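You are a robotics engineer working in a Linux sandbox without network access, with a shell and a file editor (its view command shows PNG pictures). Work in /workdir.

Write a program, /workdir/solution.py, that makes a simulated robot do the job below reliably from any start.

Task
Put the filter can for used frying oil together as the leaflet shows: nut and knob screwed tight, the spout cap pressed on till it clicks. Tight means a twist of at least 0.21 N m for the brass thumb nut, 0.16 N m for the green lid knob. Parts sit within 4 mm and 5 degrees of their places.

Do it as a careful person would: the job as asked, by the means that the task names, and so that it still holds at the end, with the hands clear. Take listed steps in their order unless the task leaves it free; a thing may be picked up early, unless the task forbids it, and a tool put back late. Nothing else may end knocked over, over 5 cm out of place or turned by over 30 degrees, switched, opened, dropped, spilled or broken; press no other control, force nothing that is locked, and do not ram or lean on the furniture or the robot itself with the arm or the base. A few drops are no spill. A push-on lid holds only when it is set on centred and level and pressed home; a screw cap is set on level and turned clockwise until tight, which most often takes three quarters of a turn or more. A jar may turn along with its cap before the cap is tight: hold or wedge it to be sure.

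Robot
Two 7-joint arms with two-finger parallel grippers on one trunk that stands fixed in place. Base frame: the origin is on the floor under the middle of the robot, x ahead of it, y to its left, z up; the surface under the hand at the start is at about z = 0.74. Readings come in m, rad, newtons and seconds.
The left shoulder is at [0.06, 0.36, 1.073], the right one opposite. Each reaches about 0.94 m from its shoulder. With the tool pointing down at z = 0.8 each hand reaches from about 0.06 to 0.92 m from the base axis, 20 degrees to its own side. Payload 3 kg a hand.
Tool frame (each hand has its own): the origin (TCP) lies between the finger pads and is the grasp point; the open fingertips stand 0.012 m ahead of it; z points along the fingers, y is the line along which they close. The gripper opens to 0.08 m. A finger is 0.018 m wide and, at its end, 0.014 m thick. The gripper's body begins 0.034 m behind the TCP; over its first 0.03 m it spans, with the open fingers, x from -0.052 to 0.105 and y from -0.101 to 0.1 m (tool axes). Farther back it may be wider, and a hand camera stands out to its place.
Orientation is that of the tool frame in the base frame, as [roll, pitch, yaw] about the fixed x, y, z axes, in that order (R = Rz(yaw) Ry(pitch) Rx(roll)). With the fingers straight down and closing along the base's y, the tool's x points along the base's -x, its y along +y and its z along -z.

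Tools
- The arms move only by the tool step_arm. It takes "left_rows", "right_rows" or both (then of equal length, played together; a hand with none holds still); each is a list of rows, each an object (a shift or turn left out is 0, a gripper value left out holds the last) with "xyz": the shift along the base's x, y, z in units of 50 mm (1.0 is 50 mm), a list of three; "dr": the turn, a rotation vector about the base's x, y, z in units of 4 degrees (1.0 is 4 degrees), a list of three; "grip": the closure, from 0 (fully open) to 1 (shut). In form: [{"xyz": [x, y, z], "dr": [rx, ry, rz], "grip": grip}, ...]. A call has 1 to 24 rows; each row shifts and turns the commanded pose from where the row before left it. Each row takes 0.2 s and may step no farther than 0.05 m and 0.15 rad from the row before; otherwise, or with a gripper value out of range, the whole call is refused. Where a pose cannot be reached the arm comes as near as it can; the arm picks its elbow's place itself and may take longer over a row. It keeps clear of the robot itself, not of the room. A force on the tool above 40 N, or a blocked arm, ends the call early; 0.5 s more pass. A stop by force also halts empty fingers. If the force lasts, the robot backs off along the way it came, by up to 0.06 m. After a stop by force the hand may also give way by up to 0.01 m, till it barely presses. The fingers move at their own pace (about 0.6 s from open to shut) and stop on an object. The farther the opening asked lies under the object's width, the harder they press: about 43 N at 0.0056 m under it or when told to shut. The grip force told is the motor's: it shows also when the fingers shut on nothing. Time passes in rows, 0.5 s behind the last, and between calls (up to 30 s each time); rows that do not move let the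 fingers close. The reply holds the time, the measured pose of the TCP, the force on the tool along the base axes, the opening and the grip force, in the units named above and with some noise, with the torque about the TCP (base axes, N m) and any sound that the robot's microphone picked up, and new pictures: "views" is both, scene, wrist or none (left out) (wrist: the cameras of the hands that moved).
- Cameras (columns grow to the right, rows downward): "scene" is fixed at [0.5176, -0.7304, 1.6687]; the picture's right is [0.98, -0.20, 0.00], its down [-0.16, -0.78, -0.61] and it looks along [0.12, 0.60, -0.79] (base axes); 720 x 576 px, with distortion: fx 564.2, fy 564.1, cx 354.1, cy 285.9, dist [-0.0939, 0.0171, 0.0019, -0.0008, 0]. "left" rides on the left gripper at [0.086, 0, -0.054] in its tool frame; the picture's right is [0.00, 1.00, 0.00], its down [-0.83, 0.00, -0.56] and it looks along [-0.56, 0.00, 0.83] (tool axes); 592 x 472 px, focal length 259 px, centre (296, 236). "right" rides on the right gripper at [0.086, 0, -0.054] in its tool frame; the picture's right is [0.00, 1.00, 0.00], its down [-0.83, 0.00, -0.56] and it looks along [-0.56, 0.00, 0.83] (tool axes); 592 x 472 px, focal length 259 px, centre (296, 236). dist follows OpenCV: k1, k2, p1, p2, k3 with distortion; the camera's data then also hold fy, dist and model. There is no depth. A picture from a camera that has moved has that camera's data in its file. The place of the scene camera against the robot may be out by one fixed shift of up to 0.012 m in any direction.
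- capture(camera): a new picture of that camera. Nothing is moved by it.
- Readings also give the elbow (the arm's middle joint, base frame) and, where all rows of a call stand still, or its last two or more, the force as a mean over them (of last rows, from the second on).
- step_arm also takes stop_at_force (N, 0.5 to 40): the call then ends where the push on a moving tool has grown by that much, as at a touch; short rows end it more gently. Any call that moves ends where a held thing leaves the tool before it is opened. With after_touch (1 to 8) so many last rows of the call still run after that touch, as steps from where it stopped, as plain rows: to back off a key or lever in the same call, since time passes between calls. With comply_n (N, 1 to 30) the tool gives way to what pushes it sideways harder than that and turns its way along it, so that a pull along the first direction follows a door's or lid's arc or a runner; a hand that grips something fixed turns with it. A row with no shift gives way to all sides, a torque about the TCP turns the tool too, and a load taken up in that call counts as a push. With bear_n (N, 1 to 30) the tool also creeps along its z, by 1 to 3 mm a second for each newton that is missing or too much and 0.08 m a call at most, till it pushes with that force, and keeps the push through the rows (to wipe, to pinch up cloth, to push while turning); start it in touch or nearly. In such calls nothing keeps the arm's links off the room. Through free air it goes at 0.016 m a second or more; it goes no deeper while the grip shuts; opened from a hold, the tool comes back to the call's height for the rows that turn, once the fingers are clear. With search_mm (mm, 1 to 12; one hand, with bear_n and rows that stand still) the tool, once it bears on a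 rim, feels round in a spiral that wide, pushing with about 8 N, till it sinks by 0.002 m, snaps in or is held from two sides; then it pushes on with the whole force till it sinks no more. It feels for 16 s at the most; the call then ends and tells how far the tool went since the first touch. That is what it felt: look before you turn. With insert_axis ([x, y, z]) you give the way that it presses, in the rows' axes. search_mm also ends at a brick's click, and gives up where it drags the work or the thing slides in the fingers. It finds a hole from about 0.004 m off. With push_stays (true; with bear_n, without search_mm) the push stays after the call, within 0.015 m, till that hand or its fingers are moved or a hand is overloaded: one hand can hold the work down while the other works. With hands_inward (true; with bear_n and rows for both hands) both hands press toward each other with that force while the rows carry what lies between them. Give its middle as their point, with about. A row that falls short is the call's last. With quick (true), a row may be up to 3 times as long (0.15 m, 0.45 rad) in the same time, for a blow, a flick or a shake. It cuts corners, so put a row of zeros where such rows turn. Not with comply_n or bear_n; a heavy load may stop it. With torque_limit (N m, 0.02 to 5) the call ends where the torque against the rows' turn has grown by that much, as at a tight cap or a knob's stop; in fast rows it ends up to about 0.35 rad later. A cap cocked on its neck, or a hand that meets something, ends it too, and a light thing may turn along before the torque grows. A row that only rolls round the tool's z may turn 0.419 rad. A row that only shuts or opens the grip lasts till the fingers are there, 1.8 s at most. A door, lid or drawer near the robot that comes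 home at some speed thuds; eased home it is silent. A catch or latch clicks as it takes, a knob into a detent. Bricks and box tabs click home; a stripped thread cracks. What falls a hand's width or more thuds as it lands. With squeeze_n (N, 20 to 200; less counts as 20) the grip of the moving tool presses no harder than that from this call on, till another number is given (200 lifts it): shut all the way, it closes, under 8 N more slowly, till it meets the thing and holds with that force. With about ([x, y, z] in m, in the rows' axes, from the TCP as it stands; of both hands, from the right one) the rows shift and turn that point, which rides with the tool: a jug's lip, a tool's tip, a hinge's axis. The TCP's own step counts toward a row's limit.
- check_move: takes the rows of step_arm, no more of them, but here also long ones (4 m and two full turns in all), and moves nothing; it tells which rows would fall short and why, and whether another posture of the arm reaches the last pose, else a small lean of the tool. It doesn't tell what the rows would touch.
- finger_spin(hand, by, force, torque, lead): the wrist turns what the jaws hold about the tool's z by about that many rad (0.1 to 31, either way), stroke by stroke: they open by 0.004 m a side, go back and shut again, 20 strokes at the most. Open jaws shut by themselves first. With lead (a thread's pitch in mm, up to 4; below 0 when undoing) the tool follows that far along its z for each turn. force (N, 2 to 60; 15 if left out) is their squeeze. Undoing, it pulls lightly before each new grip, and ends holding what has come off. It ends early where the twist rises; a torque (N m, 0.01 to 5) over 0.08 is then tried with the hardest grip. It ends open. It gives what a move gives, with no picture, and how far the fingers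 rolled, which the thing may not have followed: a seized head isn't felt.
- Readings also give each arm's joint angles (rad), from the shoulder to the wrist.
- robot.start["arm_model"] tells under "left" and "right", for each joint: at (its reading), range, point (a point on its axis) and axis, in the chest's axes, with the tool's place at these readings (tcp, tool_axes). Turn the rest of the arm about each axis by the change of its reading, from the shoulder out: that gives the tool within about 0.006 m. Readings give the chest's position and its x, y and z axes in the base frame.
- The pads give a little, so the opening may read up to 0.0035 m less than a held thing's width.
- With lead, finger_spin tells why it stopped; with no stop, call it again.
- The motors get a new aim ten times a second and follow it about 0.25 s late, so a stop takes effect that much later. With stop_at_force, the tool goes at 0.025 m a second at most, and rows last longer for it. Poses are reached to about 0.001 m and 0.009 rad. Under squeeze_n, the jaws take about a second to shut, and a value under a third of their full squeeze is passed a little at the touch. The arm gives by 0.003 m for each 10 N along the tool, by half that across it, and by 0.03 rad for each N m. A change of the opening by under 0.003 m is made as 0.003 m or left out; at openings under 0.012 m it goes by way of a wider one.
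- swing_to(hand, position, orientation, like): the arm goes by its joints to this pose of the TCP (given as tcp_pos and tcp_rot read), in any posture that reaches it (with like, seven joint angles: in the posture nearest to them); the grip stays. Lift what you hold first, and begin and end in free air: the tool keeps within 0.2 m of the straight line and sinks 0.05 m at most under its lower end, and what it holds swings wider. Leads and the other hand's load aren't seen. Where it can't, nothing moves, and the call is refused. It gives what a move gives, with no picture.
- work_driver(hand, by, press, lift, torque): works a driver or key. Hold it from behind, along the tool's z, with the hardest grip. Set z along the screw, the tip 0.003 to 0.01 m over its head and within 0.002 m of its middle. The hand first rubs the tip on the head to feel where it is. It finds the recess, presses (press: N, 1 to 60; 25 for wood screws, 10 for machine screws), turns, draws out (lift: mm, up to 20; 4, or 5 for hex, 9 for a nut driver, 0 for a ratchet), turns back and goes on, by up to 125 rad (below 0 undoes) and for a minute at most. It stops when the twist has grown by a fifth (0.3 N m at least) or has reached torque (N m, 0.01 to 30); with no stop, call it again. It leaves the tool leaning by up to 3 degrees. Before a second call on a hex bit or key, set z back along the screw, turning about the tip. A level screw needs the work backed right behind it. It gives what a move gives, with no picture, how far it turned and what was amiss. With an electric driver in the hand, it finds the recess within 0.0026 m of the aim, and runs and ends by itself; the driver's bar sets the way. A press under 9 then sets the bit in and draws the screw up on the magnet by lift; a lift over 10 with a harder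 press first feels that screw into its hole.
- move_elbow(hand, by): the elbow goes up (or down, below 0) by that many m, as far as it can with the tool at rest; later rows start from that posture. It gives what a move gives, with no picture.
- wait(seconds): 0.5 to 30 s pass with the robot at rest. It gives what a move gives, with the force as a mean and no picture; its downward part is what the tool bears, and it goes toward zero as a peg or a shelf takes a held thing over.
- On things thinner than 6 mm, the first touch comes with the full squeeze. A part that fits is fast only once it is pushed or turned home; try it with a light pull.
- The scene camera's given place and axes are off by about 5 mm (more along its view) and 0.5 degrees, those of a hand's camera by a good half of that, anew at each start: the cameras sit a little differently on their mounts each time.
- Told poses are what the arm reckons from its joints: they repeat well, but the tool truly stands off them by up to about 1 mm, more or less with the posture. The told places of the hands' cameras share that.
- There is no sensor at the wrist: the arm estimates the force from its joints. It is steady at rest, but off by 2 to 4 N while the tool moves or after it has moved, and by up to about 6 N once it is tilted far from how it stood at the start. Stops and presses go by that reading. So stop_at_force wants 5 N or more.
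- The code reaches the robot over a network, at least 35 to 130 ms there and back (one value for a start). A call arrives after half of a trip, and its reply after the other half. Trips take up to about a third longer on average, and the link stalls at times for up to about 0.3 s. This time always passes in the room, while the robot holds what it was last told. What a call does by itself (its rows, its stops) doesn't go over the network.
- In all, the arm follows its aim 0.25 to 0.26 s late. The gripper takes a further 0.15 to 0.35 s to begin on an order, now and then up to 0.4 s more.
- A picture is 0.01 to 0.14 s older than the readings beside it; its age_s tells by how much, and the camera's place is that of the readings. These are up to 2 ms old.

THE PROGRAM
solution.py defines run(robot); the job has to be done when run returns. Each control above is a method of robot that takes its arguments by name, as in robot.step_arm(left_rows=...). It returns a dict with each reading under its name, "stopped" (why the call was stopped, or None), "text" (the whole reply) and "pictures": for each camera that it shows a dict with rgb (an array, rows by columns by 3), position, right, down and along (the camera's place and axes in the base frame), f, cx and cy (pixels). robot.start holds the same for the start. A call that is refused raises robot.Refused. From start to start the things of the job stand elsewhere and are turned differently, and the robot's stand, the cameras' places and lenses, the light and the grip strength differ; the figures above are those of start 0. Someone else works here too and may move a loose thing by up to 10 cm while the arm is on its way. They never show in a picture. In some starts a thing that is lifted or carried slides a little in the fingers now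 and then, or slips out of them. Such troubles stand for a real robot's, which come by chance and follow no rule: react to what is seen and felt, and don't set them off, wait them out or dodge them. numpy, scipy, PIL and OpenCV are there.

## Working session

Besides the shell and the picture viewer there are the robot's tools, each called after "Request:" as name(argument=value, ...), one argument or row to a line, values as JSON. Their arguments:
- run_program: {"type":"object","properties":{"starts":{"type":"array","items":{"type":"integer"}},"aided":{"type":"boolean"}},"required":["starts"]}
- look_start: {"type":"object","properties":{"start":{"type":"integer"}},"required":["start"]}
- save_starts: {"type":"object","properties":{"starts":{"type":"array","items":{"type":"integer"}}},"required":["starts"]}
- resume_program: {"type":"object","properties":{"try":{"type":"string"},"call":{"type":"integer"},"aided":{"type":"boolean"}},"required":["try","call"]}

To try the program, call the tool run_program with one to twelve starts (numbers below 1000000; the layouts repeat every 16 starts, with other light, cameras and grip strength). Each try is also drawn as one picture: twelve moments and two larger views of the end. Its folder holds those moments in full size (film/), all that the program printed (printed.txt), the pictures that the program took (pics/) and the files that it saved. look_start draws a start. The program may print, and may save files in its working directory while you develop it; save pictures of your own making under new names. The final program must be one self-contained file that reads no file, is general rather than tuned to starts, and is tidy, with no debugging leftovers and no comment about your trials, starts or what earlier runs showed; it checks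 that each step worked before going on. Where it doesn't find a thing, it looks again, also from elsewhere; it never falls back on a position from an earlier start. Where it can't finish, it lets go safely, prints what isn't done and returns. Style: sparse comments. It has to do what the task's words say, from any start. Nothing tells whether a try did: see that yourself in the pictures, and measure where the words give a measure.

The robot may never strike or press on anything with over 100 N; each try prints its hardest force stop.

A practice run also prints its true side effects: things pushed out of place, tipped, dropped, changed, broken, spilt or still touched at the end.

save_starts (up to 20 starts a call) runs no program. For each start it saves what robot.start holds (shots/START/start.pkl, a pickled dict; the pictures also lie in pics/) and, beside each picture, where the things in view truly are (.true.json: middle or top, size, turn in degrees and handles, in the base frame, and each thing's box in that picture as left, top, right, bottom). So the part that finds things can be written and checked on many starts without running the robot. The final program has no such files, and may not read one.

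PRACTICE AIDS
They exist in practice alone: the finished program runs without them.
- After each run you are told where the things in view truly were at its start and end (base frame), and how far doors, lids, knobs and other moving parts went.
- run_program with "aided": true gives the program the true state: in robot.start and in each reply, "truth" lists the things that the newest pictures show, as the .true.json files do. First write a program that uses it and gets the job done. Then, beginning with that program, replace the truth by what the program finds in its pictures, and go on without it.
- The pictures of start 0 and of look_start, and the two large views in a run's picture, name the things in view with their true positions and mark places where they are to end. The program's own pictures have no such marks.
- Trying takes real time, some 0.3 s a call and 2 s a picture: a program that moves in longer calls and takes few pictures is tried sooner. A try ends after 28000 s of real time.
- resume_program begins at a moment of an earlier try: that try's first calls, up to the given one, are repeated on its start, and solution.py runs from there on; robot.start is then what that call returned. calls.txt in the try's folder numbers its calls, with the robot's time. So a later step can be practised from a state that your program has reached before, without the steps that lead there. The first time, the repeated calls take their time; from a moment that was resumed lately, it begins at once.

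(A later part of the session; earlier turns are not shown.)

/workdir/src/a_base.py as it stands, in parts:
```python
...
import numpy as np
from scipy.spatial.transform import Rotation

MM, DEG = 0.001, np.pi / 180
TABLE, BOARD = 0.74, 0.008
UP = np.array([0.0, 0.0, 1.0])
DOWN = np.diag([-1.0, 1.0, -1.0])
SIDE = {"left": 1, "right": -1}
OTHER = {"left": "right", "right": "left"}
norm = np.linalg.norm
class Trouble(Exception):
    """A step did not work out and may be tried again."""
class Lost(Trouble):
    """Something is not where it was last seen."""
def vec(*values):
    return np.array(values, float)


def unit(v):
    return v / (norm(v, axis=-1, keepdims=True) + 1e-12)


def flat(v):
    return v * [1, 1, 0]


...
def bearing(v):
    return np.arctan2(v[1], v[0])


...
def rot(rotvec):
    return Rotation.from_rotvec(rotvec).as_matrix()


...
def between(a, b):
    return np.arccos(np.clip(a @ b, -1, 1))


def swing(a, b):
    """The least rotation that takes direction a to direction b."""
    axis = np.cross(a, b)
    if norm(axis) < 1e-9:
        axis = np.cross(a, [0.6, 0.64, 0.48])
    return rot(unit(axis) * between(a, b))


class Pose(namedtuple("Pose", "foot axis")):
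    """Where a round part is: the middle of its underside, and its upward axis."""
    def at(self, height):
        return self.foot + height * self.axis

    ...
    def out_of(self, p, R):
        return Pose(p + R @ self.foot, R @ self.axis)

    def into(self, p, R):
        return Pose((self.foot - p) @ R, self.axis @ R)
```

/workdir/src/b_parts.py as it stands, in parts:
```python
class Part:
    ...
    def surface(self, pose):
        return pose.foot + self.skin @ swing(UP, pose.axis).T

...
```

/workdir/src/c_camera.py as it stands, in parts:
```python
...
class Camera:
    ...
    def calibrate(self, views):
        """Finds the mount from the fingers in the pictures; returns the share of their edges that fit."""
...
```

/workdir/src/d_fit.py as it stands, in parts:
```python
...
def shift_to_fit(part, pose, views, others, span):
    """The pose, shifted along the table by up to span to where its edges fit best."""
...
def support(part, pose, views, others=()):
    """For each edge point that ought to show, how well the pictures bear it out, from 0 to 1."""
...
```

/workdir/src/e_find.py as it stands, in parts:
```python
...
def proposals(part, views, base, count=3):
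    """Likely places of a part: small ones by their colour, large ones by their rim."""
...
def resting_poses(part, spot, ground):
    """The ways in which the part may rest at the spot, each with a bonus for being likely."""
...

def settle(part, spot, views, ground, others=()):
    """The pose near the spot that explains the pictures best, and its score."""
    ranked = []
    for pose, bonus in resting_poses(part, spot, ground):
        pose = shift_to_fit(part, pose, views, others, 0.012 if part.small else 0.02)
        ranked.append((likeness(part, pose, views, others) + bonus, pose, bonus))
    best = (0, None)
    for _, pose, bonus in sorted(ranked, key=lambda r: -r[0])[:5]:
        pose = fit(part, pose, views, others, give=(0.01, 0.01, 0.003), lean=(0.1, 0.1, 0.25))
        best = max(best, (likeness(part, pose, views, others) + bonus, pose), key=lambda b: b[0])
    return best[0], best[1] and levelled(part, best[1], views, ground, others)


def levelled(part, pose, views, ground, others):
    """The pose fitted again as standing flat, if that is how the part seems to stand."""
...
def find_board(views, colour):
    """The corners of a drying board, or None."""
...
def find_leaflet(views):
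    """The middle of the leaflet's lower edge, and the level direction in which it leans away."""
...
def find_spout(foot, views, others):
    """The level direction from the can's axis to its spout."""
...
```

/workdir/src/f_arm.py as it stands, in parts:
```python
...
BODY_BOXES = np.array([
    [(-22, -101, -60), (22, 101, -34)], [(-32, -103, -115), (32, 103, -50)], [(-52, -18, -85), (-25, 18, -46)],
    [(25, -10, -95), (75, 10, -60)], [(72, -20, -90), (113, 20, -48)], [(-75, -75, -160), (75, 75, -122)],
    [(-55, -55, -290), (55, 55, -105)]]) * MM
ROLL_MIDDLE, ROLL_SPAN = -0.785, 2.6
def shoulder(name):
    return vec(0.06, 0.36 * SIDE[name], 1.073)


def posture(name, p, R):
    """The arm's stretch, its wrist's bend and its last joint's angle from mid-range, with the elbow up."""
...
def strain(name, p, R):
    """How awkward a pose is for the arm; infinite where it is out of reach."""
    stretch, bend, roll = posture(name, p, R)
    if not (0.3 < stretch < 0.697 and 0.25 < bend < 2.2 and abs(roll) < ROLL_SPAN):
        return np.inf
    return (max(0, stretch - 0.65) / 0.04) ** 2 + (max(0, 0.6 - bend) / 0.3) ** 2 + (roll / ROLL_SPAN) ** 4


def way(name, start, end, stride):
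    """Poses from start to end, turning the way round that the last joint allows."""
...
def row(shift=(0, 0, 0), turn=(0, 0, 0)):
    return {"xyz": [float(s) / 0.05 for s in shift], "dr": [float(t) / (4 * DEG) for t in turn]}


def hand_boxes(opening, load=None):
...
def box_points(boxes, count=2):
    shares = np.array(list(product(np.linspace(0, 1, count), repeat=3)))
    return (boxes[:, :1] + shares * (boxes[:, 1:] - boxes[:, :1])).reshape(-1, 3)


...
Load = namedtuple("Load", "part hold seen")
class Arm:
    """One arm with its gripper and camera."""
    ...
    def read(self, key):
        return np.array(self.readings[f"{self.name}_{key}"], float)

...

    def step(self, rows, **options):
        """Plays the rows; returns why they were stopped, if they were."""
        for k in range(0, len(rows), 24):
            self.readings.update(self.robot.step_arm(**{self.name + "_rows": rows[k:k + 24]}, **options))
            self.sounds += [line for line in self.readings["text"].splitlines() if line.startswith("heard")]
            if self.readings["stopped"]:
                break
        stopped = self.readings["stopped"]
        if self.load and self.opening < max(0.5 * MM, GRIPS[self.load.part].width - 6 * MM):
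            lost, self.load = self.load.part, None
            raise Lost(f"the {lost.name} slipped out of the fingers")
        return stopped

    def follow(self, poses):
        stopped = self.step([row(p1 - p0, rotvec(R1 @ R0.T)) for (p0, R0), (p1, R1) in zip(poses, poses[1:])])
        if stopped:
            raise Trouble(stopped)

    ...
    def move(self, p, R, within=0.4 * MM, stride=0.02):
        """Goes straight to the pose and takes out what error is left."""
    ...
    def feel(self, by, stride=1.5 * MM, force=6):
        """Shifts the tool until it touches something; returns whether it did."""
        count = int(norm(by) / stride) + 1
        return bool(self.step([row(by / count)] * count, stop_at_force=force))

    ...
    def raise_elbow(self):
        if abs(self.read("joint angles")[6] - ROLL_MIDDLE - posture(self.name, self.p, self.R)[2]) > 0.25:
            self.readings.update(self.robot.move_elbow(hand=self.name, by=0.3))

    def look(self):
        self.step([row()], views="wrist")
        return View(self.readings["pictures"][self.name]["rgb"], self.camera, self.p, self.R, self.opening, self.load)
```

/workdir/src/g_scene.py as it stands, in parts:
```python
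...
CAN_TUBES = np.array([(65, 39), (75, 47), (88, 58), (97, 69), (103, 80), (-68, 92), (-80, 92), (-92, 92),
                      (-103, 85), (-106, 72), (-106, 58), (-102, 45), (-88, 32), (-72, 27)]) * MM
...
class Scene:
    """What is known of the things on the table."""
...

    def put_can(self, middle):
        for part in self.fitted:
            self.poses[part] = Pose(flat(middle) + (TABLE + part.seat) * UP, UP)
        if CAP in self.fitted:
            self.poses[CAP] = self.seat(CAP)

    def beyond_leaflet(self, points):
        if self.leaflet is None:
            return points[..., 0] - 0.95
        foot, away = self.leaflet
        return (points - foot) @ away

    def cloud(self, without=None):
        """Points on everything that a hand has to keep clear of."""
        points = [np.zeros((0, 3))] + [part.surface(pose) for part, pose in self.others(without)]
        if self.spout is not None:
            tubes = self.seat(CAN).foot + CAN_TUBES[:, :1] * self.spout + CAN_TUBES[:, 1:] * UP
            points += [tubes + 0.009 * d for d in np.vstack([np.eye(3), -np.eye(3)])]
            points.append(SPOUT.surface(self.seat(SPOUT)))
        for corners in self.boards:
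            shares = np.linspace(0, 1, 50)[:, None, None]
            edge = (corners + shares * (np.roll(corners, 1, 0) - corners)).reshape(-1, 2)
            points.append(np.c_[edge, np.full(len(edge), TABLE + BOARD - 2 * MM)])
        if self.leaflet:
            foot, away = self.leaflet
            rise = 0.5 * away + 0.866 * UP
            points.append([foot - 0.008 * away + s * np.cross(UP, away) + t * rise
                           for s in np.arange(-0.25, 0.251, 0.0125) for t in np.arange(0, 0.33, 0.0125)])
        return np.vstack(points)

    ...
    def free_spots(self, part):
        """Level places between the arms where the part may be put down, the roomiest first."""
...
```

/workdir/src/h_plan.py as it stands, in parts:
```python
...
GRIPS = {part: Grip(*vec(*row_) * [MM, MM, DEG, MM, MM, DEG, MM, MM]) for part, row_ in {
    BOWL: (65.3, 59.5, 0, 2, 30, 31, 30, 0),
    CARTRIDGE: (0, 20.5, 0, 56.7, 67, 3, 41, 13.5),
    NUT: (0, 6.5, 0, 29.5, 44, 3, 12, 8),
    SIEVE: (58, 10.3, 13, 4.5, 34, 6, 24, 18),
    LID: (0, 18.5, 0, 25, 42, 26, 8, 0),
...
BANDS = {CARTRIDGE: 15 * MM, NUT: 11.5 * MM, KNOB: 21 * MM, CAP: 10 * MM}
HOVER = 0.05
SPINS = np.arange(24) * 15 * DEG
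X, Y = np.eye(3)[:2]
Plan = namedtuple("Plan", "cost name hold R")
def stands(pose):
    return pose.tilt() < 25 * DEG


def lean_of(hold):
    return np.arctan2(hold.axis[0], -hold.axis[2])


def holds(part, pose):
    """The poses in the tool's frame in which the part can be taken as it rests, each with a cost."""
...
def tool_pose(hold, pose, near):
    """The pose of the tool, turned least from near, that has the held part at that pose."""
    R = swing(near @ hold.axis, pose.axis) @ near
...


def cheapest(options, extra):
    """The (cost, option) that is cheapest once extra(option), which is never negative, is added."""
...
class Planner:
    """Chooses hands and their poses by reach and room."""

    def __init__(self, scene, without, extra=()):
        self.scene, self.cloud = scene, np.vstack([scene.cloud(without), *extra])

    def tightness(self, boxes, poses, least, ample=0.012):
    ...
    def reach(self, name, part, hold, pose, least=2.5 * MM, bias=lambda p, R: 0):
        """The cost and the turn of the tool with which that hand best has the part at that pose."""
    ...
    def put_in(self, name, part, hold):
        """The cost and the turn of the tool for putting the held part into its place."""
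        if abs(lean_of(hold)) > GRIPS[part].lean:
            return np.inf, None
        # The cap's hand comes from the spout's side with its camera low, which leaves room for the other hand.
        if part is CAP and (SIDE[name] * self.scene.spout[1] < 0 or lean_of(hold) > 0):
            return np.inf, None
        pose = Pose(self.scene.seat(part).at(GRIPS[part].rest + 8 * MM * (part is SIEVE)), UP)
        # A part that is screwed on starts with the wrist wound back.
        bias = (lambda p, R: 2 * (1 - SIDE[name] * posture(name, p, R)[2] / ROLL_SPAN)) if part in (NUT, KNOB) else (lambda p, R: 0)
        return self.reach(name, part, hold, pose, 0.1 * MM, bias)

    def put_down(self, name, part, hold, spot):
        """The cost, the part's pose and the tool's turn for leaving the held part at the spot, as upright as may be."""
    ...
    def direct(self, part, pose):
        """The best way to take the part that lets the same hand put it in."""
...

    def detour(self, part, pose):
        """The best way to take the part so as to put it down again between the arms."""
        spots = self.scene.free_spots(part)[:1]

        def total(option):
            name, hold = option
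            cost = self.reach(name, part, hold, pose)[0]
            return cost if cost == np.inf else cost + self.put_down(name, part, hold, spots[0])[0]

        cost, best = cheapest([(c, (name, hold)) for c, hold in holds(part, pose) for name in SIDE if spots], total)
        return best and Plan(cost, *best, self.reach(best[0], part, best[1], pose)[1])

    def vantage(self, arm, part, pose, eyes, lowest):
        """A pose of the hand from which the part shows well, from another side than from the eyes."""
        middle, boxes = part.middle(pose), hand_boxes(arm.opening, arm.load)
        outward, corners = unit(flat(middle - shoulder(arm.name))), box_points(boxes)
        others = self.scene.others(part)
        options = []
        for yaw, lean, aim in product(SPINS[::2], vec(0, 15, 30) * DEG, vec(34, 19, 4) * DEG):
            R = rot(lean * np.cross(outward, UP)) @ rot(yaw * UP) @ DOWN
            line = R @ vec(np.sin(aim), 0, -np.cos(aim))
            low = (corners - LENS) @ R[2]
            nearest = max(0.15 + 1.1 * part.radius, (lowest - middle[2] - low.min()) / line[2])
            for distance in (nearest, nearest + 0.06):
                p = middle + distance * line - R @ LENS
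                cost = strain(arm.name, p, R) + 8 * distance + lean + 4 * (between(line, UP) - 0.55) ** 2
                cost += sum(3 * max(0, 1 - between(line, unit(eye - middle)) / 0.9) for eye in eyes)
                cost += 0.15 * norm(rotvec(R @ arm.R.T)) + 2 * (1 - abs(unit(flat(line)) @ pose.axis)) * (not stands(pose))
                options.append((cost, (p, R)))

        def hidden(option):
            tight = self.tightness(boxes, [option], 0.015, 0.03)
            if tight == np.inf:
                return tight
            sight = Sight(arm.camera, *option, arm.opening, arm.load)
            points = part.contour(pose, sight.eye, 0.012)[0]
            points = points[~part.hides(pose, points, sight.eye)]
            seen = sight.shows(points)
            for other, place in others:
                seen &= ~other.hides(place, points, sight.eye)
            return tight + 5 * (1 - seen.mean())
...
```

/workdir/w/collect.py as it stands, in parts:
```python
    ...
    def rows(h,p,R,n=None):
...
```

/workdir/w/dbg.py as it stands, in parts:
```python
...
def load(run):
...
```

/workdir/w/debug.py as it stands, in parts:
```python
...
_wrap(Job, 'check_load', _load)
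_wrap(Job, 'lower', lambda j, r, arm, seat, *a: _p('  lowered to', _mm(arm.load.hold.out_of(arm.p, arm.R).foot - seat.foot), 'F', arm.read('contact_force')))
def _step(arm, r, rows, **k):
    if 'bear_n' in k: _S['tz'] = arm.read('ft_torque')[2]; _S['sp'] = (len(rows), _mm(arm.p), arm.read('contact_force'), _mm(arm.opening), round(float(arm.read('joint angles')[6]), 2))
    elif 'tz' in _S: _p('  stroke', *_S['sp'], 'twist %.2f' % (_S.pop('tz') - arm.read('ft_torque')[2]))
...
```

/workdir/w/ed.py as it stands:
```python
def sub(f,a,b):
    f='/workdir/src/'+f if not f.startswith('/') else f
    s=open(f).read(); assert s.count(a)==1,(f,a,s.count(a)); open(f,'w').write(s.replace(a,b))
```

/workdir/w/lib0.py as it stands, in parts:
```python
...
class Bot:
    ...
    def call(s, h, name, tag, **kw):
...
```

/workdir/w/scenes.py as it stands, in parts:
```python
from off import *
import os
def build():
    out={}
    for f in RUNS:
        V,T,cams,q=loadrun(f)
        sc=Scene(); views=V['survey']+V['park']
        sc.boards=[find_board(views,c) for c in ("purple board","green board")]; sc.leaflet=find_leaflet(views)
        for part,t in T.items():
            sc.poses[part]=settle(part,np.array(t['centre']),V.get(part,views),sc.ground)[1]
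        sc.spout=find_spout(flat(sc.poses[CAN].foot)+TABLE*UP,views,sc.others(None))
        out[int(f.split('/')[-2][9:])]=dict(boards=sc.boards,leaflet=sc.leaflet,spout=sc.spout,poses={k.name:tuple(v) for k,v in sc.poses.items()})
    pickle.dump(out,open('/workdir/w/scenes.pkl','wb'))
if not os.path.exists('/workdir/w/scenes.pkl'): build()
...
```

```bash
cd /workdir && cp -r src w/src_ctx3 && python - <<'E'
import sys; sys.path.insert(0,'w')
from ed import sub
sub('a_base.py',"from scipy.spatial.transform import Rotation","from scipy.spatial import cKDTree\nfrom scipy.spatial.transform import Rotation")
# find: lift
sub('e_find.py','''def settle(part, spot, views, ground, others=()):
    """The pose near the spot that explains the pictures best, and its score."""
    ranked = []
    for pose, bonus in resting_poses(part, spot, ground):
        pose = shift_to_fit(part, pose, views, others, 0.012 if part.small else 0.02)
''','''def settle(part, spot, views, ground, others=(), lift=0):
    """The score and the pose, near the spot and about lift above the ground, that explains the pictures best."""
    ranked = []
    for (foot, axis), bonus in resting_poses(part, spot, ground):
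        pose = shift_to_fit(part, Pose(foot + lift * UP, axis), views, others, 0.012 if part.small else 0.02)
''')
# arm
sub('f_arm.py','''    def step(self, rows, **options):
        """Plays the rows; returns why they were stopped, if they were."""
        for k in range(0, len(rows), 24):
            self.readings.update(self.robot.step_arm(**{self.name + "_rows": rows[k:k + 24]}, **options))
            self.sounds += [line for line in self.readings["text"].splitlines() if line.startswith("heard")]
            if self.readings["stopped"]:
''','''    def call(self, control, **arguments):
        try:
            self.readings.update(control(**arguments))
        except self.robot.Refused as refusal:
            raise Trouble(refusal) from refusal
        self.sounds += [line for line in self.readings["text"].splitlines() if line.startswith("heard")]

    def step(self, rows, **options):
        """Plays the rows; returns why they were stopped, if they were."""
        for k in range(0, len(rows), 24):
            self.call(self.robot.step_arm, **{self.name + "_rows": rows[k:k + 24]}, **options)
            if self.readings["stopped"]:
''')
sub('f_arm.py','self.readings.update(self.robot.move_elbow(hand=self.name, by=0.3))','self.call(self.robot.move_elbow, hand=self.name, by=0.3)')
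sub('f_arm.py','''        if stopped:
            raise Trouble(stopped)''','''        if stopped:
            raise Lost(stopped)''')
# scene
sub('g_scene.py','''    def beyond_leaflet(self''','''    def with_can_at(self, middle):
        scene = copy(self)
        scene.poses = dict(self.poses)
        scene.put_can(middle)
        return scene

    def in_place(self, part):
        """Whether the part is on the can as it is when let go there."""
        if part not in self.poses:
            return False
        off = self.poses[part].foot - self.seat(part).foot
        high = (GRIPS[part].rest if part in THREADS else 0) + 2.5 * MM
        tilt = (8 if part.small else 4) * DEG
        return norm(off[:2]) < 8 * MM and -2.5 * MM < off[2] < high and self.poses[part].tilt() < tilt

    def lift(self, part):
        """How high the part is above the table, if it is not on it."""
        low = part.surface(self.poses[part])[:, 2].min() - TABLE
        return low * (low > 0.025)

    def beyond_leaflet(self''')
sub('g_scene.py','''    def cloud(self, without=None):
        """Points on everything that a hand has to keep clear of."""
        points = [np.zeros((0, 3))] + [part.surface(pose) for part, pose in self.others(without)]
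        if self.spout is not None:
            tubes = self.seat(CAN).foot + CAN_TUBES[:, :1] * self.spout + CAN_TUBES[:, 1:] * UP
            points += [tubes + 0.009 * d for d in np.vstack([np.eye(3), -np.eye(3)])]
            points.append(SPOUT.surface(self.seat(SPOUT)))
        for corners''','''    def cloud(self, without=None):
        """Points on everything that a hand has to keep clear of."""
        return np.vstack([self.can_cloud(without), self.rest_cloud(without)])

    def can_cloud(self, without=None):
        if CAN not in self.poses:
            return np.zeros((0, 3))
        points = [part.surface(pose) for part, pose in self.others(without) if part in self.fitted or self.lift(part)]
        tubes = self.seat(CAN).foot + CAN_TUBES[:, :1] * self.spout + CAN_TUBES[:, 1:] * UP
        points += [tubes + 0.009 * d for d in np.vstack([np.eye(3), -np.eye(3)])]
        return np.vstack(points + [SPOUT.surface(self.seat(SPOUT))])

    def rest_cloud(self, without=None):
        points = [np.zeros((0, 3))]
        points += [part.surface(pose) for part, pose in self.others(without) if not (part in self.fitted or self.lift(part))]
        for corners''')
sub('g_scene.py','''    def put_can(self, middle):
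        for part in self.fitted:
            self.poses[part] = Pose(flat(middle) + (TABLE + part.seat) * UP, UP)
        if CAP in self.fitted:
            self.poses[CAP] = self.seat(CAP)
''','''    def put_can(self, middle):
        for part in self.fitted:
            self.poses[part] = Pose(flat(middle) + (TABLE + part.seat) * UP, UP)
        if CAP in self.fitted:
            self.poses[CAP] = self.seat(CAP)
''')
sub('g_scene.py','''        scene.poses = dict(self.poses)
        scene.put_can(middle)
        return scene
''','''        shift = flat(middle - self.seat(CAN).foot)
        scene.poses = {part: Pose(foot + shift * (part in self.fitted or self.lift(part) > 0), axis)
                       for part, (foot, axis) in self.poses.items()}
        return scene
''')
# plan
sub('h_plan.py','SIEVE: (58, 10.3, 13, 4.5, 34, 6, 24, 18)','SIEVE: (57.7, 8.8, 13, 4.5, 30, 6, 24, 18)')
sub('h_plan.py','''HOVER = 0.05
''','''# A thumb screw: the height at which it is held, the lead of its thread, the press that keeps
# what it is screwed to from turning along, and the twist to reach.
Thread = namedtuple("Thread", "held lead press twist")
THREADS = {NUT: Thread(19 * MM, 1.25 * MM, 15, 0.25), KNOB: Thread(25 * MM, 0.95 * MM, 16, 0.2)}
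HANDLE_WIDTH, HANDLE_WIDE = 0.016, 0.044
HOVER = 0.05
''')
sub('h_plan.py','''        bias = (lambda p, R: 2 * (1 - SIDE[name] * posture(name, p, R)[2] / ROLL_SPAN)) if part in (NUT, KNOB) else (lambda p, R: 0)
        return self.reach(name, part, hold, pose, 0.1 * MM, bias)
''','''        return self.reach(name, part, hold, pose, 0.1 * MM,
                          lambda p, R: 2 * (part in THREADS) * (1 - SIDE[name] * posture(name, p, R)[2] / ROLL_SPAN))
''')
sub('h_plan.py','''    def detour(self, part, pose):
        """The best way to take the part so as to put it down again between the arms."""
        spots = self.scene.free_spots(part)[:1]

        def total(option):
            name, hold = option
            cost = self.reach(name, part, hold, pose)[0]
            return cost if cost == np.inf else cost + self.put_down(name, part, hold, spots[0])[0]

        cost, best = cheapest([(c, (name, hold)) for c, hold in holds(part, pose) for name in SIDE if spots], total)
        return best and Plan(cost, *best, self.reach(best[0], part, best[1], pose)[1])

    def vantage(self, arm, part, pose, eyes, lowest):
''','''    def detour(self, part, pose):
        """The best way to take the part so as to put it down again where it can be taken better."""
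        spots = self.scene.free_spots(part)
        if not (spots and self.direct(part, Pose(spots[0], UP))):
            return None

        def total(option):
            name, hold = option
            cost = self.reach(name, part, hold, pose)[0]
            return cost if cost == np.inf else cost + self.put_down(name, part, hold, spots[0])[0]

        cost, best = cheapest([(c, (name, hold)) for c, hold in holds(part, pose) for name in SIDE], total)
        return best and Plan(cost, *best, self.reach(best[0], part, best[1], pose)[1])

    def take(self, part):
        pose = self.scene.poses[part]
        return stands(pose) and self.direct(part, pose) or not self.scene.in_place(part) and self.detour(part, pose)

    def slide(self, shift):
        """The hand, and its pose on the can's handle, with which the can slides freely by shift; or None."""
        scene, boxes = self.scene, hand_boxes(HANDLE_WIDE)
        steps = np.linspace(0, 1, int(norm(shift) / 0.01) + 2)[1:, None] * shift
        rest, can = cKDTree(scene.rest_cloud()), scene.can_cloud()
        room = [rest.query(can + step, distance_upper_bound=0.02)[0].min() for step in steps]
        if min(room) < min(0.008, rest.query(can)[0].min()):
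            return None
        options = []
        for name, lean, half_turn in product(SIDE, vec(30, 40, 50, 60) * DEG, (0, np.pi)):
            R = rot(lean * np.cross(scene.spout, UP)) @ rot((bearing(scene.spout) + half_turn) * UP) @ DOWN
            p = scene.seat(CAN).foot + (68 * UP - 82 * scene.spout) * MM - 0.025 * R[:, 2]
            poses = [(p - HOVER * R[:, 2], R), (p, R), (p + shift, R)]
            options.append((lean + sum(strain(name, *pose) for pose in poses), (name, p, R)))
        clear = Planner(scene, None)
        clear.cloud = rest.data

        def tight(option):
            _, p, R = option
            return (self.tightness(BODY_BOXES, [(p, R)], 3 * MM)
                    + clear.tightness(boxes, [(p + step, R) for step in [-HOVER * R[:, 2], *steps]], 5 * MM))

        return cheapest(options, tight)[1]

    def vantage(self, arm, part, pose, eyes, lowest, slant):
''')
sub('h_plan.py',"(between(line, UP) - 0.55) ** 2","(between(line, UP) - slant) ** 2")
E
cat > src/i_job.py <<'E'
MATES = {BOWL: CAN, CARTRIDGE: BOWL, NUT: BOWL, SIEVE: BOWL, LID: SIEVE, KNOB: LID, CAP: SPOUT}
TIPPED = rot(14 * DEG * Y) @ DOWN
# Where each hand looks from, with which opening: first, and if something is still missing.
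STATIONS = [[(0.56, 0.24, 0.08), (0.7, 0.24, 0.04), (0.45, 0.38, 0.06)],
            [(0.42, 0.05, 0.08), (0.62, 0.03, 0.08), (0.66, 0.42, 0.08)]]
LIKE_ENOUGH = 0.52


def held_pose(part, hold, view):
    """The pose in the tool's frame that the hand's camera makes of the held part."""
    view = copy(view)
    view.load = None
    p, R = view.tool
    give, lean = (2 * MM, (3 if GRIPS[part].reach else 0.5) * MM, 2 * MM), (0.04, 0.15, 0.04)
    return fit(part, hold.out_of(p, R), [view], give=give, lean=lean, axes=R, reaches=(8, 6, 4, 3, 2, 2)).into(p, R)


class Job:
    def __init__(self, robot):
        readings = dict(robot.start)
        self.arms = {name: Arm(robot, name, readings) for name in SIDE}
        self.scene, self.calibrated = Scene(), False
        self.fastened = set()

    def planner(self, part=None, arm=None):
        """A planner that keeps clear of all but the part and, for one arm, of the other hand."""
        clouds = [self.scene.cloud(part)]
        if arm:
            other = self.arms[OTHER[arm.name]]
            clouds.append(other.p + box_points(hand_boxes(other.opening), 5) @ other.R.T)
        return Planner(self.scene, np.vstack(clouds))

    # Getting about

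    def travel(self, arm, p, R, within=3 * MM):
        """Goes up, across and down, as high as it takes to pass over everything."""
        planner, boxes = self.planner(arm=arm), hand_boxes(arm.opening, arm.load)
        for level in np.arange(max(arm.p[2], p[2]), 1.25, 0.015):
            stops = [(arm.p, arm.R), (flat(arm.p) + level * UP, arm.R), (flat(p) + level * UP, R)]
            if planner.tightness(boxes, way(arm.name, stops[1], stops[2], 0.025), 0.01) < np.inf:
                break
        else:
            raise Trouble(f"the {arm.name} hand has no clear way")
        # Below the can's top the hand feels its way down, since things may have been moved.
        safe = self.scene.height() + 0.01 - (box_points(boxes) @ R[2]).min()
        stops.append((flat(p) + np.clip(safe, p[2], level) * UP, R))
        stride = 0.025 if arm.load else 0.04
        arm.follow([pose for a, b in zip(stops, stops[1:]) for pose in way(arm.name, a, b, stride)])
        arm.raise_elbow()
        if arm.p[2] > p[2] + 5 * MM and arm.feel(p - arm.p, 5 * MM, 9):
            arm.shift(0.04 * UP)
            raise Lost(f"something is in the {arm.name} hand's way")
        arm.move(p, R, within)

    def park(self, arm):
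        p = vec(0.38, 0.42 * SIDE[arm.name], 1.12)
        if norm(arm.p - p) > 0.02:
            self.travel(arm, p, DOWN, 0.02)

    def use(self, name):
        self.park(self.arms[OTHER[name]])
        return self.arms[name]

    # Looking

    def survey(self, wanted):
        """Looks over the whole table for the can and the loose parts, from more places if need be."""
        scene, views = self.scene, []
        for stations in STATIONS:
            for name in SIDE:
                arm = self.use(name)
                for x, y, opening in stations:
                    self.travel(arm, vec(x, y * SIDE[name], 1.1), TIPPED, 0.02)
                    if not arm.load:
                        arm.grip(opening)
                    views.append(arm.look())
            if not self.calibrated:
                for arm in self.arms.values():
                    arm.camera.calibrate([view for view in views if view.camera is arm.camera])
                boards = [find_board(views, colour) for colour in ("purple board", "green board")]
                scene.boards, scene.leaflet = [b for b in boards if b is not None], find_leaflet(views)
                self.calibrated = True
            if self.identify(views, wanted):
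                return
        raise Lost(f"the {wanted.name if CAN in scene.poses else 'can'} is not to be seen")

    def identify(self, views, wanted):
        """Finds the can and the loose parts; returns whether the can and the wanted part are accounted for."""
        scene, held = self.scene, self.holder() and self.holder().load.part
        for top in [scene.top()] + [wanted] * (not wanted.small and not held):
            pose = self.search(top, views, [], top.seat)
            if pose is None:
                continue
            scene.poses = {top: pose}
            self.note_can(pose.foot, views)
            for part in sorted(STEPS, key=lambda part: -part.radius):
                # The part whose turn it is may have come to rest on the can.
                for lift in [0, part.seat, scene.top().seat + 0.012] if part is wanted and part.small else [0]:
                    if part not in scene.poses and part is not held:
                        pose = self.search(part, views, scene.others(part), lift)
                        scene.poses.update({part: pose} if pose else {})
            if held or wanted in scene.poses:
                return True
        return False

    def search(self, part, views, others, lift):
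        scene, best = self.scene, (LIKE_ENOUGH, None)
        for spot in proposals(part, views, TABLE + max(lift, BOARD / 2), 4):
            taken = any(norm(flat(spot - other.middle(pose))) < 0.8 * other.radius for other, pose in others)
            if (lift or not taken) and scene.beyond_leaflet(spot) < 0.02 and best[0] < 0.72:
                best = max(best, settle(part, spot, views, scene.ground, others, lift), key=lambda b: b[0])
        return best[1]

    def note_can(self, middle, views):
        scene = self.scene
        covers = [(part, Pose(flat(middle) + (TABLE + part.seat) * UP, UP)) for part in scene.fitted if not part.small]
        scene.spout = find_spout(flat(middle) + TABLE * UP, views, covers)
        scene.put_can(middle)

    def look_at(self, arm, part, pose, slant=0.55):
        """Two close pictures of the part from different sides."""
        planner, views = self.planner(arm=arm), []
        over_can = norm(flat(pose.foot - self.scene.seat(CAN).foot)) < 0.12 and pose.foot[2] > TABLE + 0.05
        lowest = self.scene.height() + 0.02 if over_can or part is CAN else TABLE + 0.06
        for _ in range(2):
            vantage = planner.vantage(arm, part, pose, [view.eye for view in views], lowest, slant)
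            if vantage is None:
                raise Trouble(f"the {arm.name} hand cannot get a look at the {part.name}")
            self.travel(arm, *vantage)
            views.append(arm.look())
        return views

    def check_seen(self, part, pose, views):
        others = self.scene.others(part)
        for view in views:
            found = support(part, pose, [view], others)
            if len(found) > 12 and found.mean() < 0.33:
                raise Lost(f"the {part.name} is not where it was")

    def measure_loose(self, part, views, guess=None):
        """Fits a part that lies about; without a guess it tries all the ways in which it may rest."""
        scene, others = self.scene, self.scene.others(part)
        if guess is None:
            score, guess = settle(part, part.middle(scene.poses[part]), views, scene.ground, others, scene.lift(part))
            if score < LIKE_ENOUGH:
                raise Lost(f"the {part.name} is not where it was")
        pose = levelled(part, fit(part, guess, views, others, give=(0.005, 0.005, 0.003)), views, scene.ground, others)
        self.check_seen(part, pose, views)
        scene.poses[part] = pose
        return pose

    def measure_level(self, part, guess, views):
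        """Fits a part of the can that stands level at a known height."""
        scene = self.scene
        pose = shift_to_fit(part, guess, views, scene.others(part), 0.01)
        pose = fit(part, pose, views, scene.others(part), give=(0.005, 0.005, 0.7 * MM), lean=(0.005,) * 3)
        self.check_seen(part, pose, views)
        return pose

    def measure_mate(self, part, views):
        """Where the part is to go, by what it goes onto."""
        scene, top = self.scene, self.scene.top()
        scene.put_can(shift_to_fit(top, scene.poses[top], views, (), 0.01).foot)
        pose = self.measure_level(top, scene.poses[top], views)
        scene.put_can(pose.foot)
        if part is CAP:
            pose = self.measure_level(SPOUT, scene.seat(SPOUT), views)
            scene.spout = unit(flat(pose.foot - scene.seat(CAN).foot))
        return Pose(flat(pose.at(part.seat + GRIPS[part].meet - MATES[part].seat)) + (TABLE + part.seat) * UP, UP)

    def check_load(self, arm, view):
        """Follows the held part if the picture shows that it has slid in the fingers."""
        part, hold, seen = arm.load
        now = held_pose(part, seen, view)
        if not part.small:
            hold = now
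        elif norm(np.cross(part.middle(now) - part.middle(seen), unit(part.middle(seen) - LENS))) > 0.5 * MM:
            turn = swing(seen.axis, now.axis) if between(seen.axis, now.axis) > 3 * DEG else np.eye(3)
            axis = turn @ hold.axis
            hold = Pose(part.middle(hold) + part.middle(now) - part.middle(seen) - axis * part.height / 2, axis)
        else:
            return
        arm.load = view.load = Load(part, hold, now)

    # Taking up and putting down

    def holder(self):
        return next((arm for arm in self.arms.values() if arm.load), None)

    def plan(self, part):
        plan = self.planner(part).take(part)
        if not plan:
            self.make_room(part)
            raise Lost(f"the can had to be moved for the {part.name}")
        return plan

    def close_in(self, arm, p, R, name):
        """Brings the open fingers round the thing from just behind it, feeling for anything in the way."""
        arm.move(p - 0.03 * R[:, 2], R)
        if arm.feel(p - arm.p, 3 * MM) and norm(arm.p - p) > 2 * MM:
            arm.shift(-HOVER * R[:, 2])
            raise Lost(f"the fingers met something on their way to the {name}")
        arm.move(p, R)

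    def clasp(self, arm, width, wide, name):
        arm.grip(0)
        if not max(0.6 * MM, width - 2.5 * MM) < arm.opening < width + 2.5 * MM:
            arm.grip(wide)
            arm.shift(-HOVER * arm.R[:, 2])
            raise Lost(f"the grip on the {name} is wrong")

    def make_room(self, part):
        """Slides the can by its handle to the nearest place at which the part can be taken and put in."""
        scene, planner = self.scene, self.planner()
        middle = scene.seat(CAN).foot
        shifts = [vec(x, y, 0) for x in np.arange(-0.2, 0.13, 0.025) for y in np.arange(-0.09, 0.1, 0.03)]

        def cost(shift):
            trial = scene.with_can_at(middle + shift)
            plan = planner.slide(shift) and Planner(trial, trial.cloud(part)).take(part)
            return plan.cost if plan else np.inf

        shift = cheapest([(40 * norm(shift), shift) for shift in shifts if norm(shift) > 0.02], cost)[1]
        if shift is None:
            raise Trouble(f"neither hand can take the {part.name}")
        arm = self.use(planner.slide(shift)[0])
        arm.grip(HANDLE_WIDE)
        views = self.look_at(arm, scene.top(), scene.poses[scene.top()])
        self.note_can(self.measure_level(scene.top(), scene.poses[scene.top()], views).foot, views)
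        aim = self.planner().slide(shift)
        if aim is None or aim[0] != arm.name:
            raise Trouble("the can's handle is out of reach")
        _, p, R = aim
        self.travel(arm, p - HOVER * R[:, 2], R)
        self.close_in(arm, p, R, "handle")
        self.clasp(arm, HANDLE_WIDTH, HANDLE_WIDE, "handle")
        arm.feel(shift, 5 * MM, 18)
        self.scene = scene.with_can_at(scene.seat(CAN).foot + arm.p - p)
        arm.grip(HANDLE_WIDE)
        arm.shift(-HOVER * R[:, 2])

    def pick(self, part):
        scene, grip = self.scene, GRIPS[part]
        arm = self.use(self.plan(part).name)
        arm.grip(0.08)
        views = self.look_at(arm, part, scene.poses[part])
        pose = self.measure_loose(part, views)
        if scene.in_place(part):
            return
        _, name, hold, R = self.plan(part)
        arm = self.use(name)
        p, R = tool_pose(hold, pose, R)
        self.travel(arm, p - HOVER * R[:, 2], R)
        arm.grip(grip.wide)
        pose = self.measure_loose(part, views + [arm.look()], pose)
        self.close_in(arm, *tool_pose(hold, pose, R), part.name)
        self.clasp(arm, grip.width, grip.wide, part.name)
        taken = scene.poses.pop(part).into(arm.p, arm.R)
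        hold = Pose(vec(taken.foot[0], hold.foot[1], taken.foot[2]), unit(vec(taken.axis[0], hold.axis[1], taken.axis[2])))
        arm.load = Load(part, hold, held_pose(part, hold, arm.look()))
        arm.shift(0.035 * UP, 6 * MM)
        self.check_load(arm, arm.look())

    def put_down(self, arm):
        """Leaves the held part between the arms, upright or as nearly so as the hand can turn it."""
        scene, (part, hold, _) = self.scene, arm.load
        planner = self.planner(part, arm)
        for spot in scene.free_spots(part)[:30]:
            aim = planner.put_down(arm.name, part, hold, spot)[1]
            if aim:
                break
        else:
            raise Trouble(f"there is no room to put the {part.name} down")
        p, R = aim
        self.travel(arm, p + 0.03 * UP, R)
        arm.feel(-0.04 * UP, 2 * MM)
        arm.shift(0.5 * MM * UP)
        arm.grip(GRIPS[part].wide)
        arm.shift(-0.04 * arm.R[:, 2])
        scene.poses[part] = Pose(spot, UP)

    # Putting in

    def put_in(self, arm):
        """Sets the held part into its place; returns False if it is not held right for that."""
        scene, part = self.scene, arm.load.part
        grip, mate = GRIPS[part], MATES[part]
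        if self.planner(part).put_in(arm.name, part, arm.load.hold)[1] is None:
            return False
        views = self.look_at(arm, mate, scene.seat(mate))
        self.check_load(arm, views[-1])
        seat = self.measure_mate(part, views)
        R = self.planner(part).put_in(arm.name, part, arm.load.hold)[1]
        if R is None:
            return False
        above = max(grip.meet + 0.025, (scene.height() + 0.014 - seat.foot[2]) * (part is not CAP))
        self.travel(arm, *tool_pose(arm.load.hold, Pose(seat.at(above), UP), R))
        if part is CAP:
            self.steady_can(self.arms[OTHER[arm.name]])
        views.append(arm.look())
        self.check_load(arm, views[-1])
        seat = self.measure_mate(part, views)
        if abs(lean_of(arm.load.hold)) > grip.lean + 2 * DEG:
            return False
        arm.sounds.clear()
        self.lower(arm, seat, above)
        if part in THREADS:
            scene.poses[part] = Pose(seat.at(grip.rest), UP)
            self.screw(arm, part)
            return True
        if part is CAP:
            self.press_home(arm)
        elif part is not CARTRIDGE:
            arm.shift(MM * UP)
        arm.grip(grip.wide)
        scene.poses[part] = seat
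        arm.shift(0.04 * UP)
        return True

    def lower(self, arm, seat, above):
        """Lowers the held part onto its place, feeling for anything in the way."""
        part, hold, _ = arm.load
        grip = GRIPS[part]

        def aim(height):
            return tool_pose(hold, Pose(seat.at(height), UP), arm.R)

        def height():
            return hold.out_of(arm.p, arm.R).foot[2] - seat.foot[2]

        # The hand cannot follow the cartridge to the bowl's floor: it is let go on the post.
        lands = part is not CARTRIDGE
        arm.move(*aim(above))
        touched = arm.feel(aim(grip.meet + 4 * MM)[0] - arm.p, 4 * MM)
        if not touched:
            arm.move(*aim(grip.meet + 4 * MM), within=0.25 * MM)
            touched = arm.feel((grip.rest - 8 * MM * lands - height()) * UP)
        short = height() > grip.rest + min(4 * MM, 0.55 * (grip.meet - grip.rest))
        if short or lands and not touched:
            arm.shift((above - height()) * UP)
            raise Trouble(f"the {part.name} {'stops short of' if short else 'does not meet'} its place")

    def grip_screw(self, arm, part, middle, height, yaw):
        """Takes hold of a thumb screw on its thread, from just above."""
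        p, R = flat(middle) + (TABLE + part.seat + THREADS[part].held + height) * UP, rot(yaw * UP) @ DOWN
        arm.move(p + 4 * MM * UP, R, 2 * MM, 0.04)
        arm.raise_elbow()
        arm.move(p, R)
        self.clasp(arm, GRIPS[part].width, GRIPS[part].wide, part.name)

    def reach_screw(self, part):
        """Brings an open hand round a thumb screw that is on its thread."""
        _, name, hold, R = self.plan(part)
        arm = self.use(name)
        p, R = tool_pose(hold, self.scene.poses[part], R)
        arm.grip(GRIPS[part].wide)
        self.travel(arm, p + HOVER * UP, R)
        self.close_in(arm, p + 4 * MM * UP, R, part.name)
        return arm

    def screw(self, arm, part):
        """Turns the part stroke by stroke, pressing so that what is under it stays put, until it is tight."""
        thread, foot = THREADS[part], self.scene.poses[part].foot
        left, twist, tight = foot[2] - TABLE - part.seat, 0, 0
        straight = bearing(foot - shoulder(arm.name)) + SIDE[arm.name] * ROLL_MIDDLE
        for stroke in range(40):
            near = twist > 0.1 or left <= 0
            if not arm.load:
                # Short strokes start crosswise in turn, so that each grip brings the part back to the middle.
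                roll = 0.3 + 0.78 * (-1) ** stroke if near else 2.2
                self.grip_screw(arm, part, foot, max(left, 0), straight + roll)
            room = ROLL_SPAN + SIDE[arm.name] * (arm.read("joint angles")[6] - ROLL_MIDDLE) - 0.1
            count, angle = (6, 9 * DEG) if near else (int(np.clip(room / (12 * DEG), 1, 21)), 12 * DEG)
            arm.load = None
            arm.step([row()] * 3 + [row(turn=-angle * UP)] * count, bear_n=thread.press if near else 8)
            twist = arm.read("ft_torque")[2]
            arm.grip(GRIPS[part].wide)
            twist -= arm.read("ft_torque")[2]
            arm.shift(0.012 * UP)
            left -= count * angle / (2 * np.pi) * thread.lead
            tight += near and twist >= thread.twist
            if tight == 2:
                break
        arm.shift(0.04 * UP)
        self.scene.poses[part] = self.scene.seat(part)
        if tight < 2:
            raise Lost(f"the {part.name} does not get tight")
        self.fastened.add(part)

    def steady_can(self, arm):
        """Bears on the knob with shut fingers, so that the can does not tip under the push on its spout."""
        scene = self.scene
        planner, boxes = self.planner(KNOB, arm), hand_boxes(0)
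        knob = scene.seat(KNOB).at(KNOB.height)
        outward, options = unit(flat(knob - shoulder(arm.name))), []
        for yaw, lean in product(SPINS, vec(0, 10, 20, 30) * DEG):
            R = rot(lean * np.cross(outward, UP)) @ rot(yaw * UP) @ DOWN
            p = knob + (0.012 + 0.008 * np.sin(lean)) * UP
            options.append((strain(arm.name, p + 0.02 * UP, R) + 3 * lean, (p, R)))
        aim = cheapest(options, lambda o: planner.tightness(boxes, [o, (o[0] + 0.03 * UP, o[1])], 0.01, 0.03))[1]
        if aim is None:
            raise Trouble("the other hand cannot steady the can")
        p, R = aim
        arm.grip(0)
        self.travel(arm, p + 0.02 * UP, R, MM)
        if not arm.feel(-0.028 * UP) or abs(arm.p[2] - p[2]) > 6 * MM:
            arm.shift(0.04 * UP)
            raise Lost("the knob is not where it was")
        arm.shift(-4 * MM * UP, 2 * MM)

    def press_home(self, arm):
        """Pushes the cap down in small steps until it clicks."""
        start = arm.read("contact_force")[2]
        for _ in range(12):
            if arm.sounds or arm.read("contact_force")[2] - start > 26:
                break
            arm.step([row(-1.2 * MM * UP), row(), row()])
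        arm.step([row(-1.2 * MM * UP), row(), row()])
        if not arm.sounds:
            arm.shift(0.04 * UP)
            raise Trouble("the cap does not click")
        self.fastened.add(CAP)

    def check_fitted(self, arm, part):
        """Looks whether the part sits level and at its height."""
        scene = self.scene
        views = self.look_at(arm, part, scene.poses[part])
        if part.small:
            self.note_can(self.measure_level(scene.top(), scene.poses[scene.top()], views).foot, views)
        others = scene.others(part)
        pose = shift_to_fit(part, scene.poses[part], views, others, 0.008)
        pose = fit(part, pose, views, others, give=(0.005,) * 3, lean=(0.02 if part.small else 0.1,) * 3)
        self.check_seen(part, pose, views)
        scene.poses[part] = pose
        if not scene.in_place(part) or pose.foot[2] > TABLE + part.seat + 2.5 * MM:
            self.fastened.discard(part)
            raise Trouble(f"the {part.name} does not sit right")
        scene.fitted.append(part)
        scene.put_can(scene.poses[scene.top()].foot)

    def fit_part(self, part):
        scene, arm = self.scene, None
        for _ in range(10):
            if self.holder():
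                arm = self.use(self.holder().name)
                if not self.put_in(arm):
                    self.put_down(arm)
            elif not scene.in_place(part):
                self.pick(part)
            elif part in THREADS and part not in self.fastened:
                arm = self.reach_screw(part)
                self.screw(arm, part)
            else:
                return self.check_fitted(self.use(arm.name if arm else self.plan(part).name), part)
        raise Trouble(f"the {part.name} cannot be taken the right way")

    def centre_lid(self, part):
        """Looks whether the play of the parts has left the lid off the can's axis, and draws it back by its knob."""
        scene = self.scene
        for _ in range(4):
            arm = self.use(self.plan(part).name)
            arm.grip(0.08)
            views = self.look_at(arm, CAN, scene.poses[CAN], 0.9)
            lid = self.measure_level(LID, scene.poses[LID], views)
            scene.put_can(lid.foot)
            can = self.measure_level(CAN, scene.poses[CAN], views)
            off = flat(lid.foot - can.foot)
            if norm(off) < 1.8 * MM:
                return
            arm = self.reach_screw(part)
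            yaw = min(bearing(off) + vec(1, -1) * np.pi / 2, key=lambda a: strain(arm.name, arm.p, rot(a * UP) @ DOWN))
            self.grip_screw(arm, part, can.foot, 0, yaw)
            arm.grip(GRIPS[part].wide)
            arm.shift(0.04 * UP)
            scene.put_can(can.foot)
        raise Trouble("the lid does not stay in the middle")

    def persist(self, step, part):
        """Tries the step a few times, looking anew when something is lost; returns whether it worked."""
        lost = part not in self.scene.poses
        for _ in range(6):
            try:
                if lost:
                    self.survey(part)
                step(part)
                return True
            except Trouble as trouble:
                print(f"{part.name}: {trouble}")
                lost = isinstance(trouble, Lost)
        return False

    def withdraw(self):
        for arm in sorted(self.arms.values(), key=lambda arm: not arm.load):
            try:
                if arm.load:
                    self.put_down(self.use(arm.name))
                self.park(arm)
            except Trouble as trouble:
                print(f"{arm.name} hand: {trouble}")


def run(robot):
    job = Job(robot)
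    done = all(job.persist(job.fit_part, part) for part in STEPS) and job.persist(job.centre_lid, KNOB)
    job.withdraw()
    left = [part.name for part in STEPS if part not in job.scene.fitted] or ["centring the lid"]
    print("The can is put together." if done else "Not done: " + ", ".join(left))
E
python - <<'E'
import sys; sys.path.insert(0,'/workdir/w')
from ed import sub
sub('h_plan.py','''    def __init__(self, scene, without, extra=()):
        self.scene, self.cloud = scene, np.vstack([scene.cloud(without), *extra])
''','''    def __init__(self, scene, cloud):
        self.scene, self.cloud = scene, cloud
''')
sub('h_plan.py','''        clear = Planner(scene, None)
        clear.cloud = rest.data
''','''        clear = Planner(scene, rest.data)
''')
# keep one scene object: moving the can changes it in place
sub('g_scene.py','''    def with_can_at(self, middle):
        scene = copy(self)
        shift = flat(middle - self.seat(CAN).foot)
        scene.poses = {part: Pose(foot + shift * (part in self.fitted or self.lift(part) > 0), axis)
                       for part, (foot, axis) in self.poses.items()}
        return scene
''','''    def rides(self, part):
        """Whether the part goes where the can goes."""
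        return part in self.fitted or self.lift(part) > 0

    def shift_can(self, by):
        self.poses = {part: Pose(foot + flat(by) * self.rides(part), axis) for part, (foot, axis) in self.poses.items()}
''')
sub('g_scene.py',"if part in self.fitted or self.lift(part)]","if self.rides(part)]")
sub('g_scene.py',"if not (part in self.fitted or self.lift(part))]","if not self.rides(part)]")
sub('i_job.py','''        middle = scene.seat(CAN).foot
        shifts''','''        shifts''')
sub('i_job.py','''            trial = scene.with_can_at(middle + shift)
''','''            trial = copy(scene)
            trial.shift_can(shift)
''')
sub('i_job.py','self.scene = scene.with_can_at(scene.seat(CAN).foot + arm.p - p)','scene.shift_can(arm.p - p)')
E
cat > w/t.py <<'E'
from scenes import *
for k in (0,1,2,5,13):
    t0=time.process_time()
    sc=scene(k,CAP); pl=Planner(sc,sc.cloud()); part=CAP
    shifts = [vec(x, y, 0) for x in np.arange(-0.2, 0.13, 0.025) for y in np.arange(-0.09, 0.1, 0.03)]
    def cost(shift):
        trial=copy(sc); trial.shift_can(shift)
        s=pl.slide(shift)
        plan=s and Planner(trial,trial.cloud(part)).take(part)
        if plan: print('   ',shift*1000,s[0],round(between(s[2][:,2],-UP)/DEG),s[2][:,0],plan.name,round(plan.cost,1),round(lean_of(plan.hold)/DEG))
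        return plan.cost if plan else np.inf
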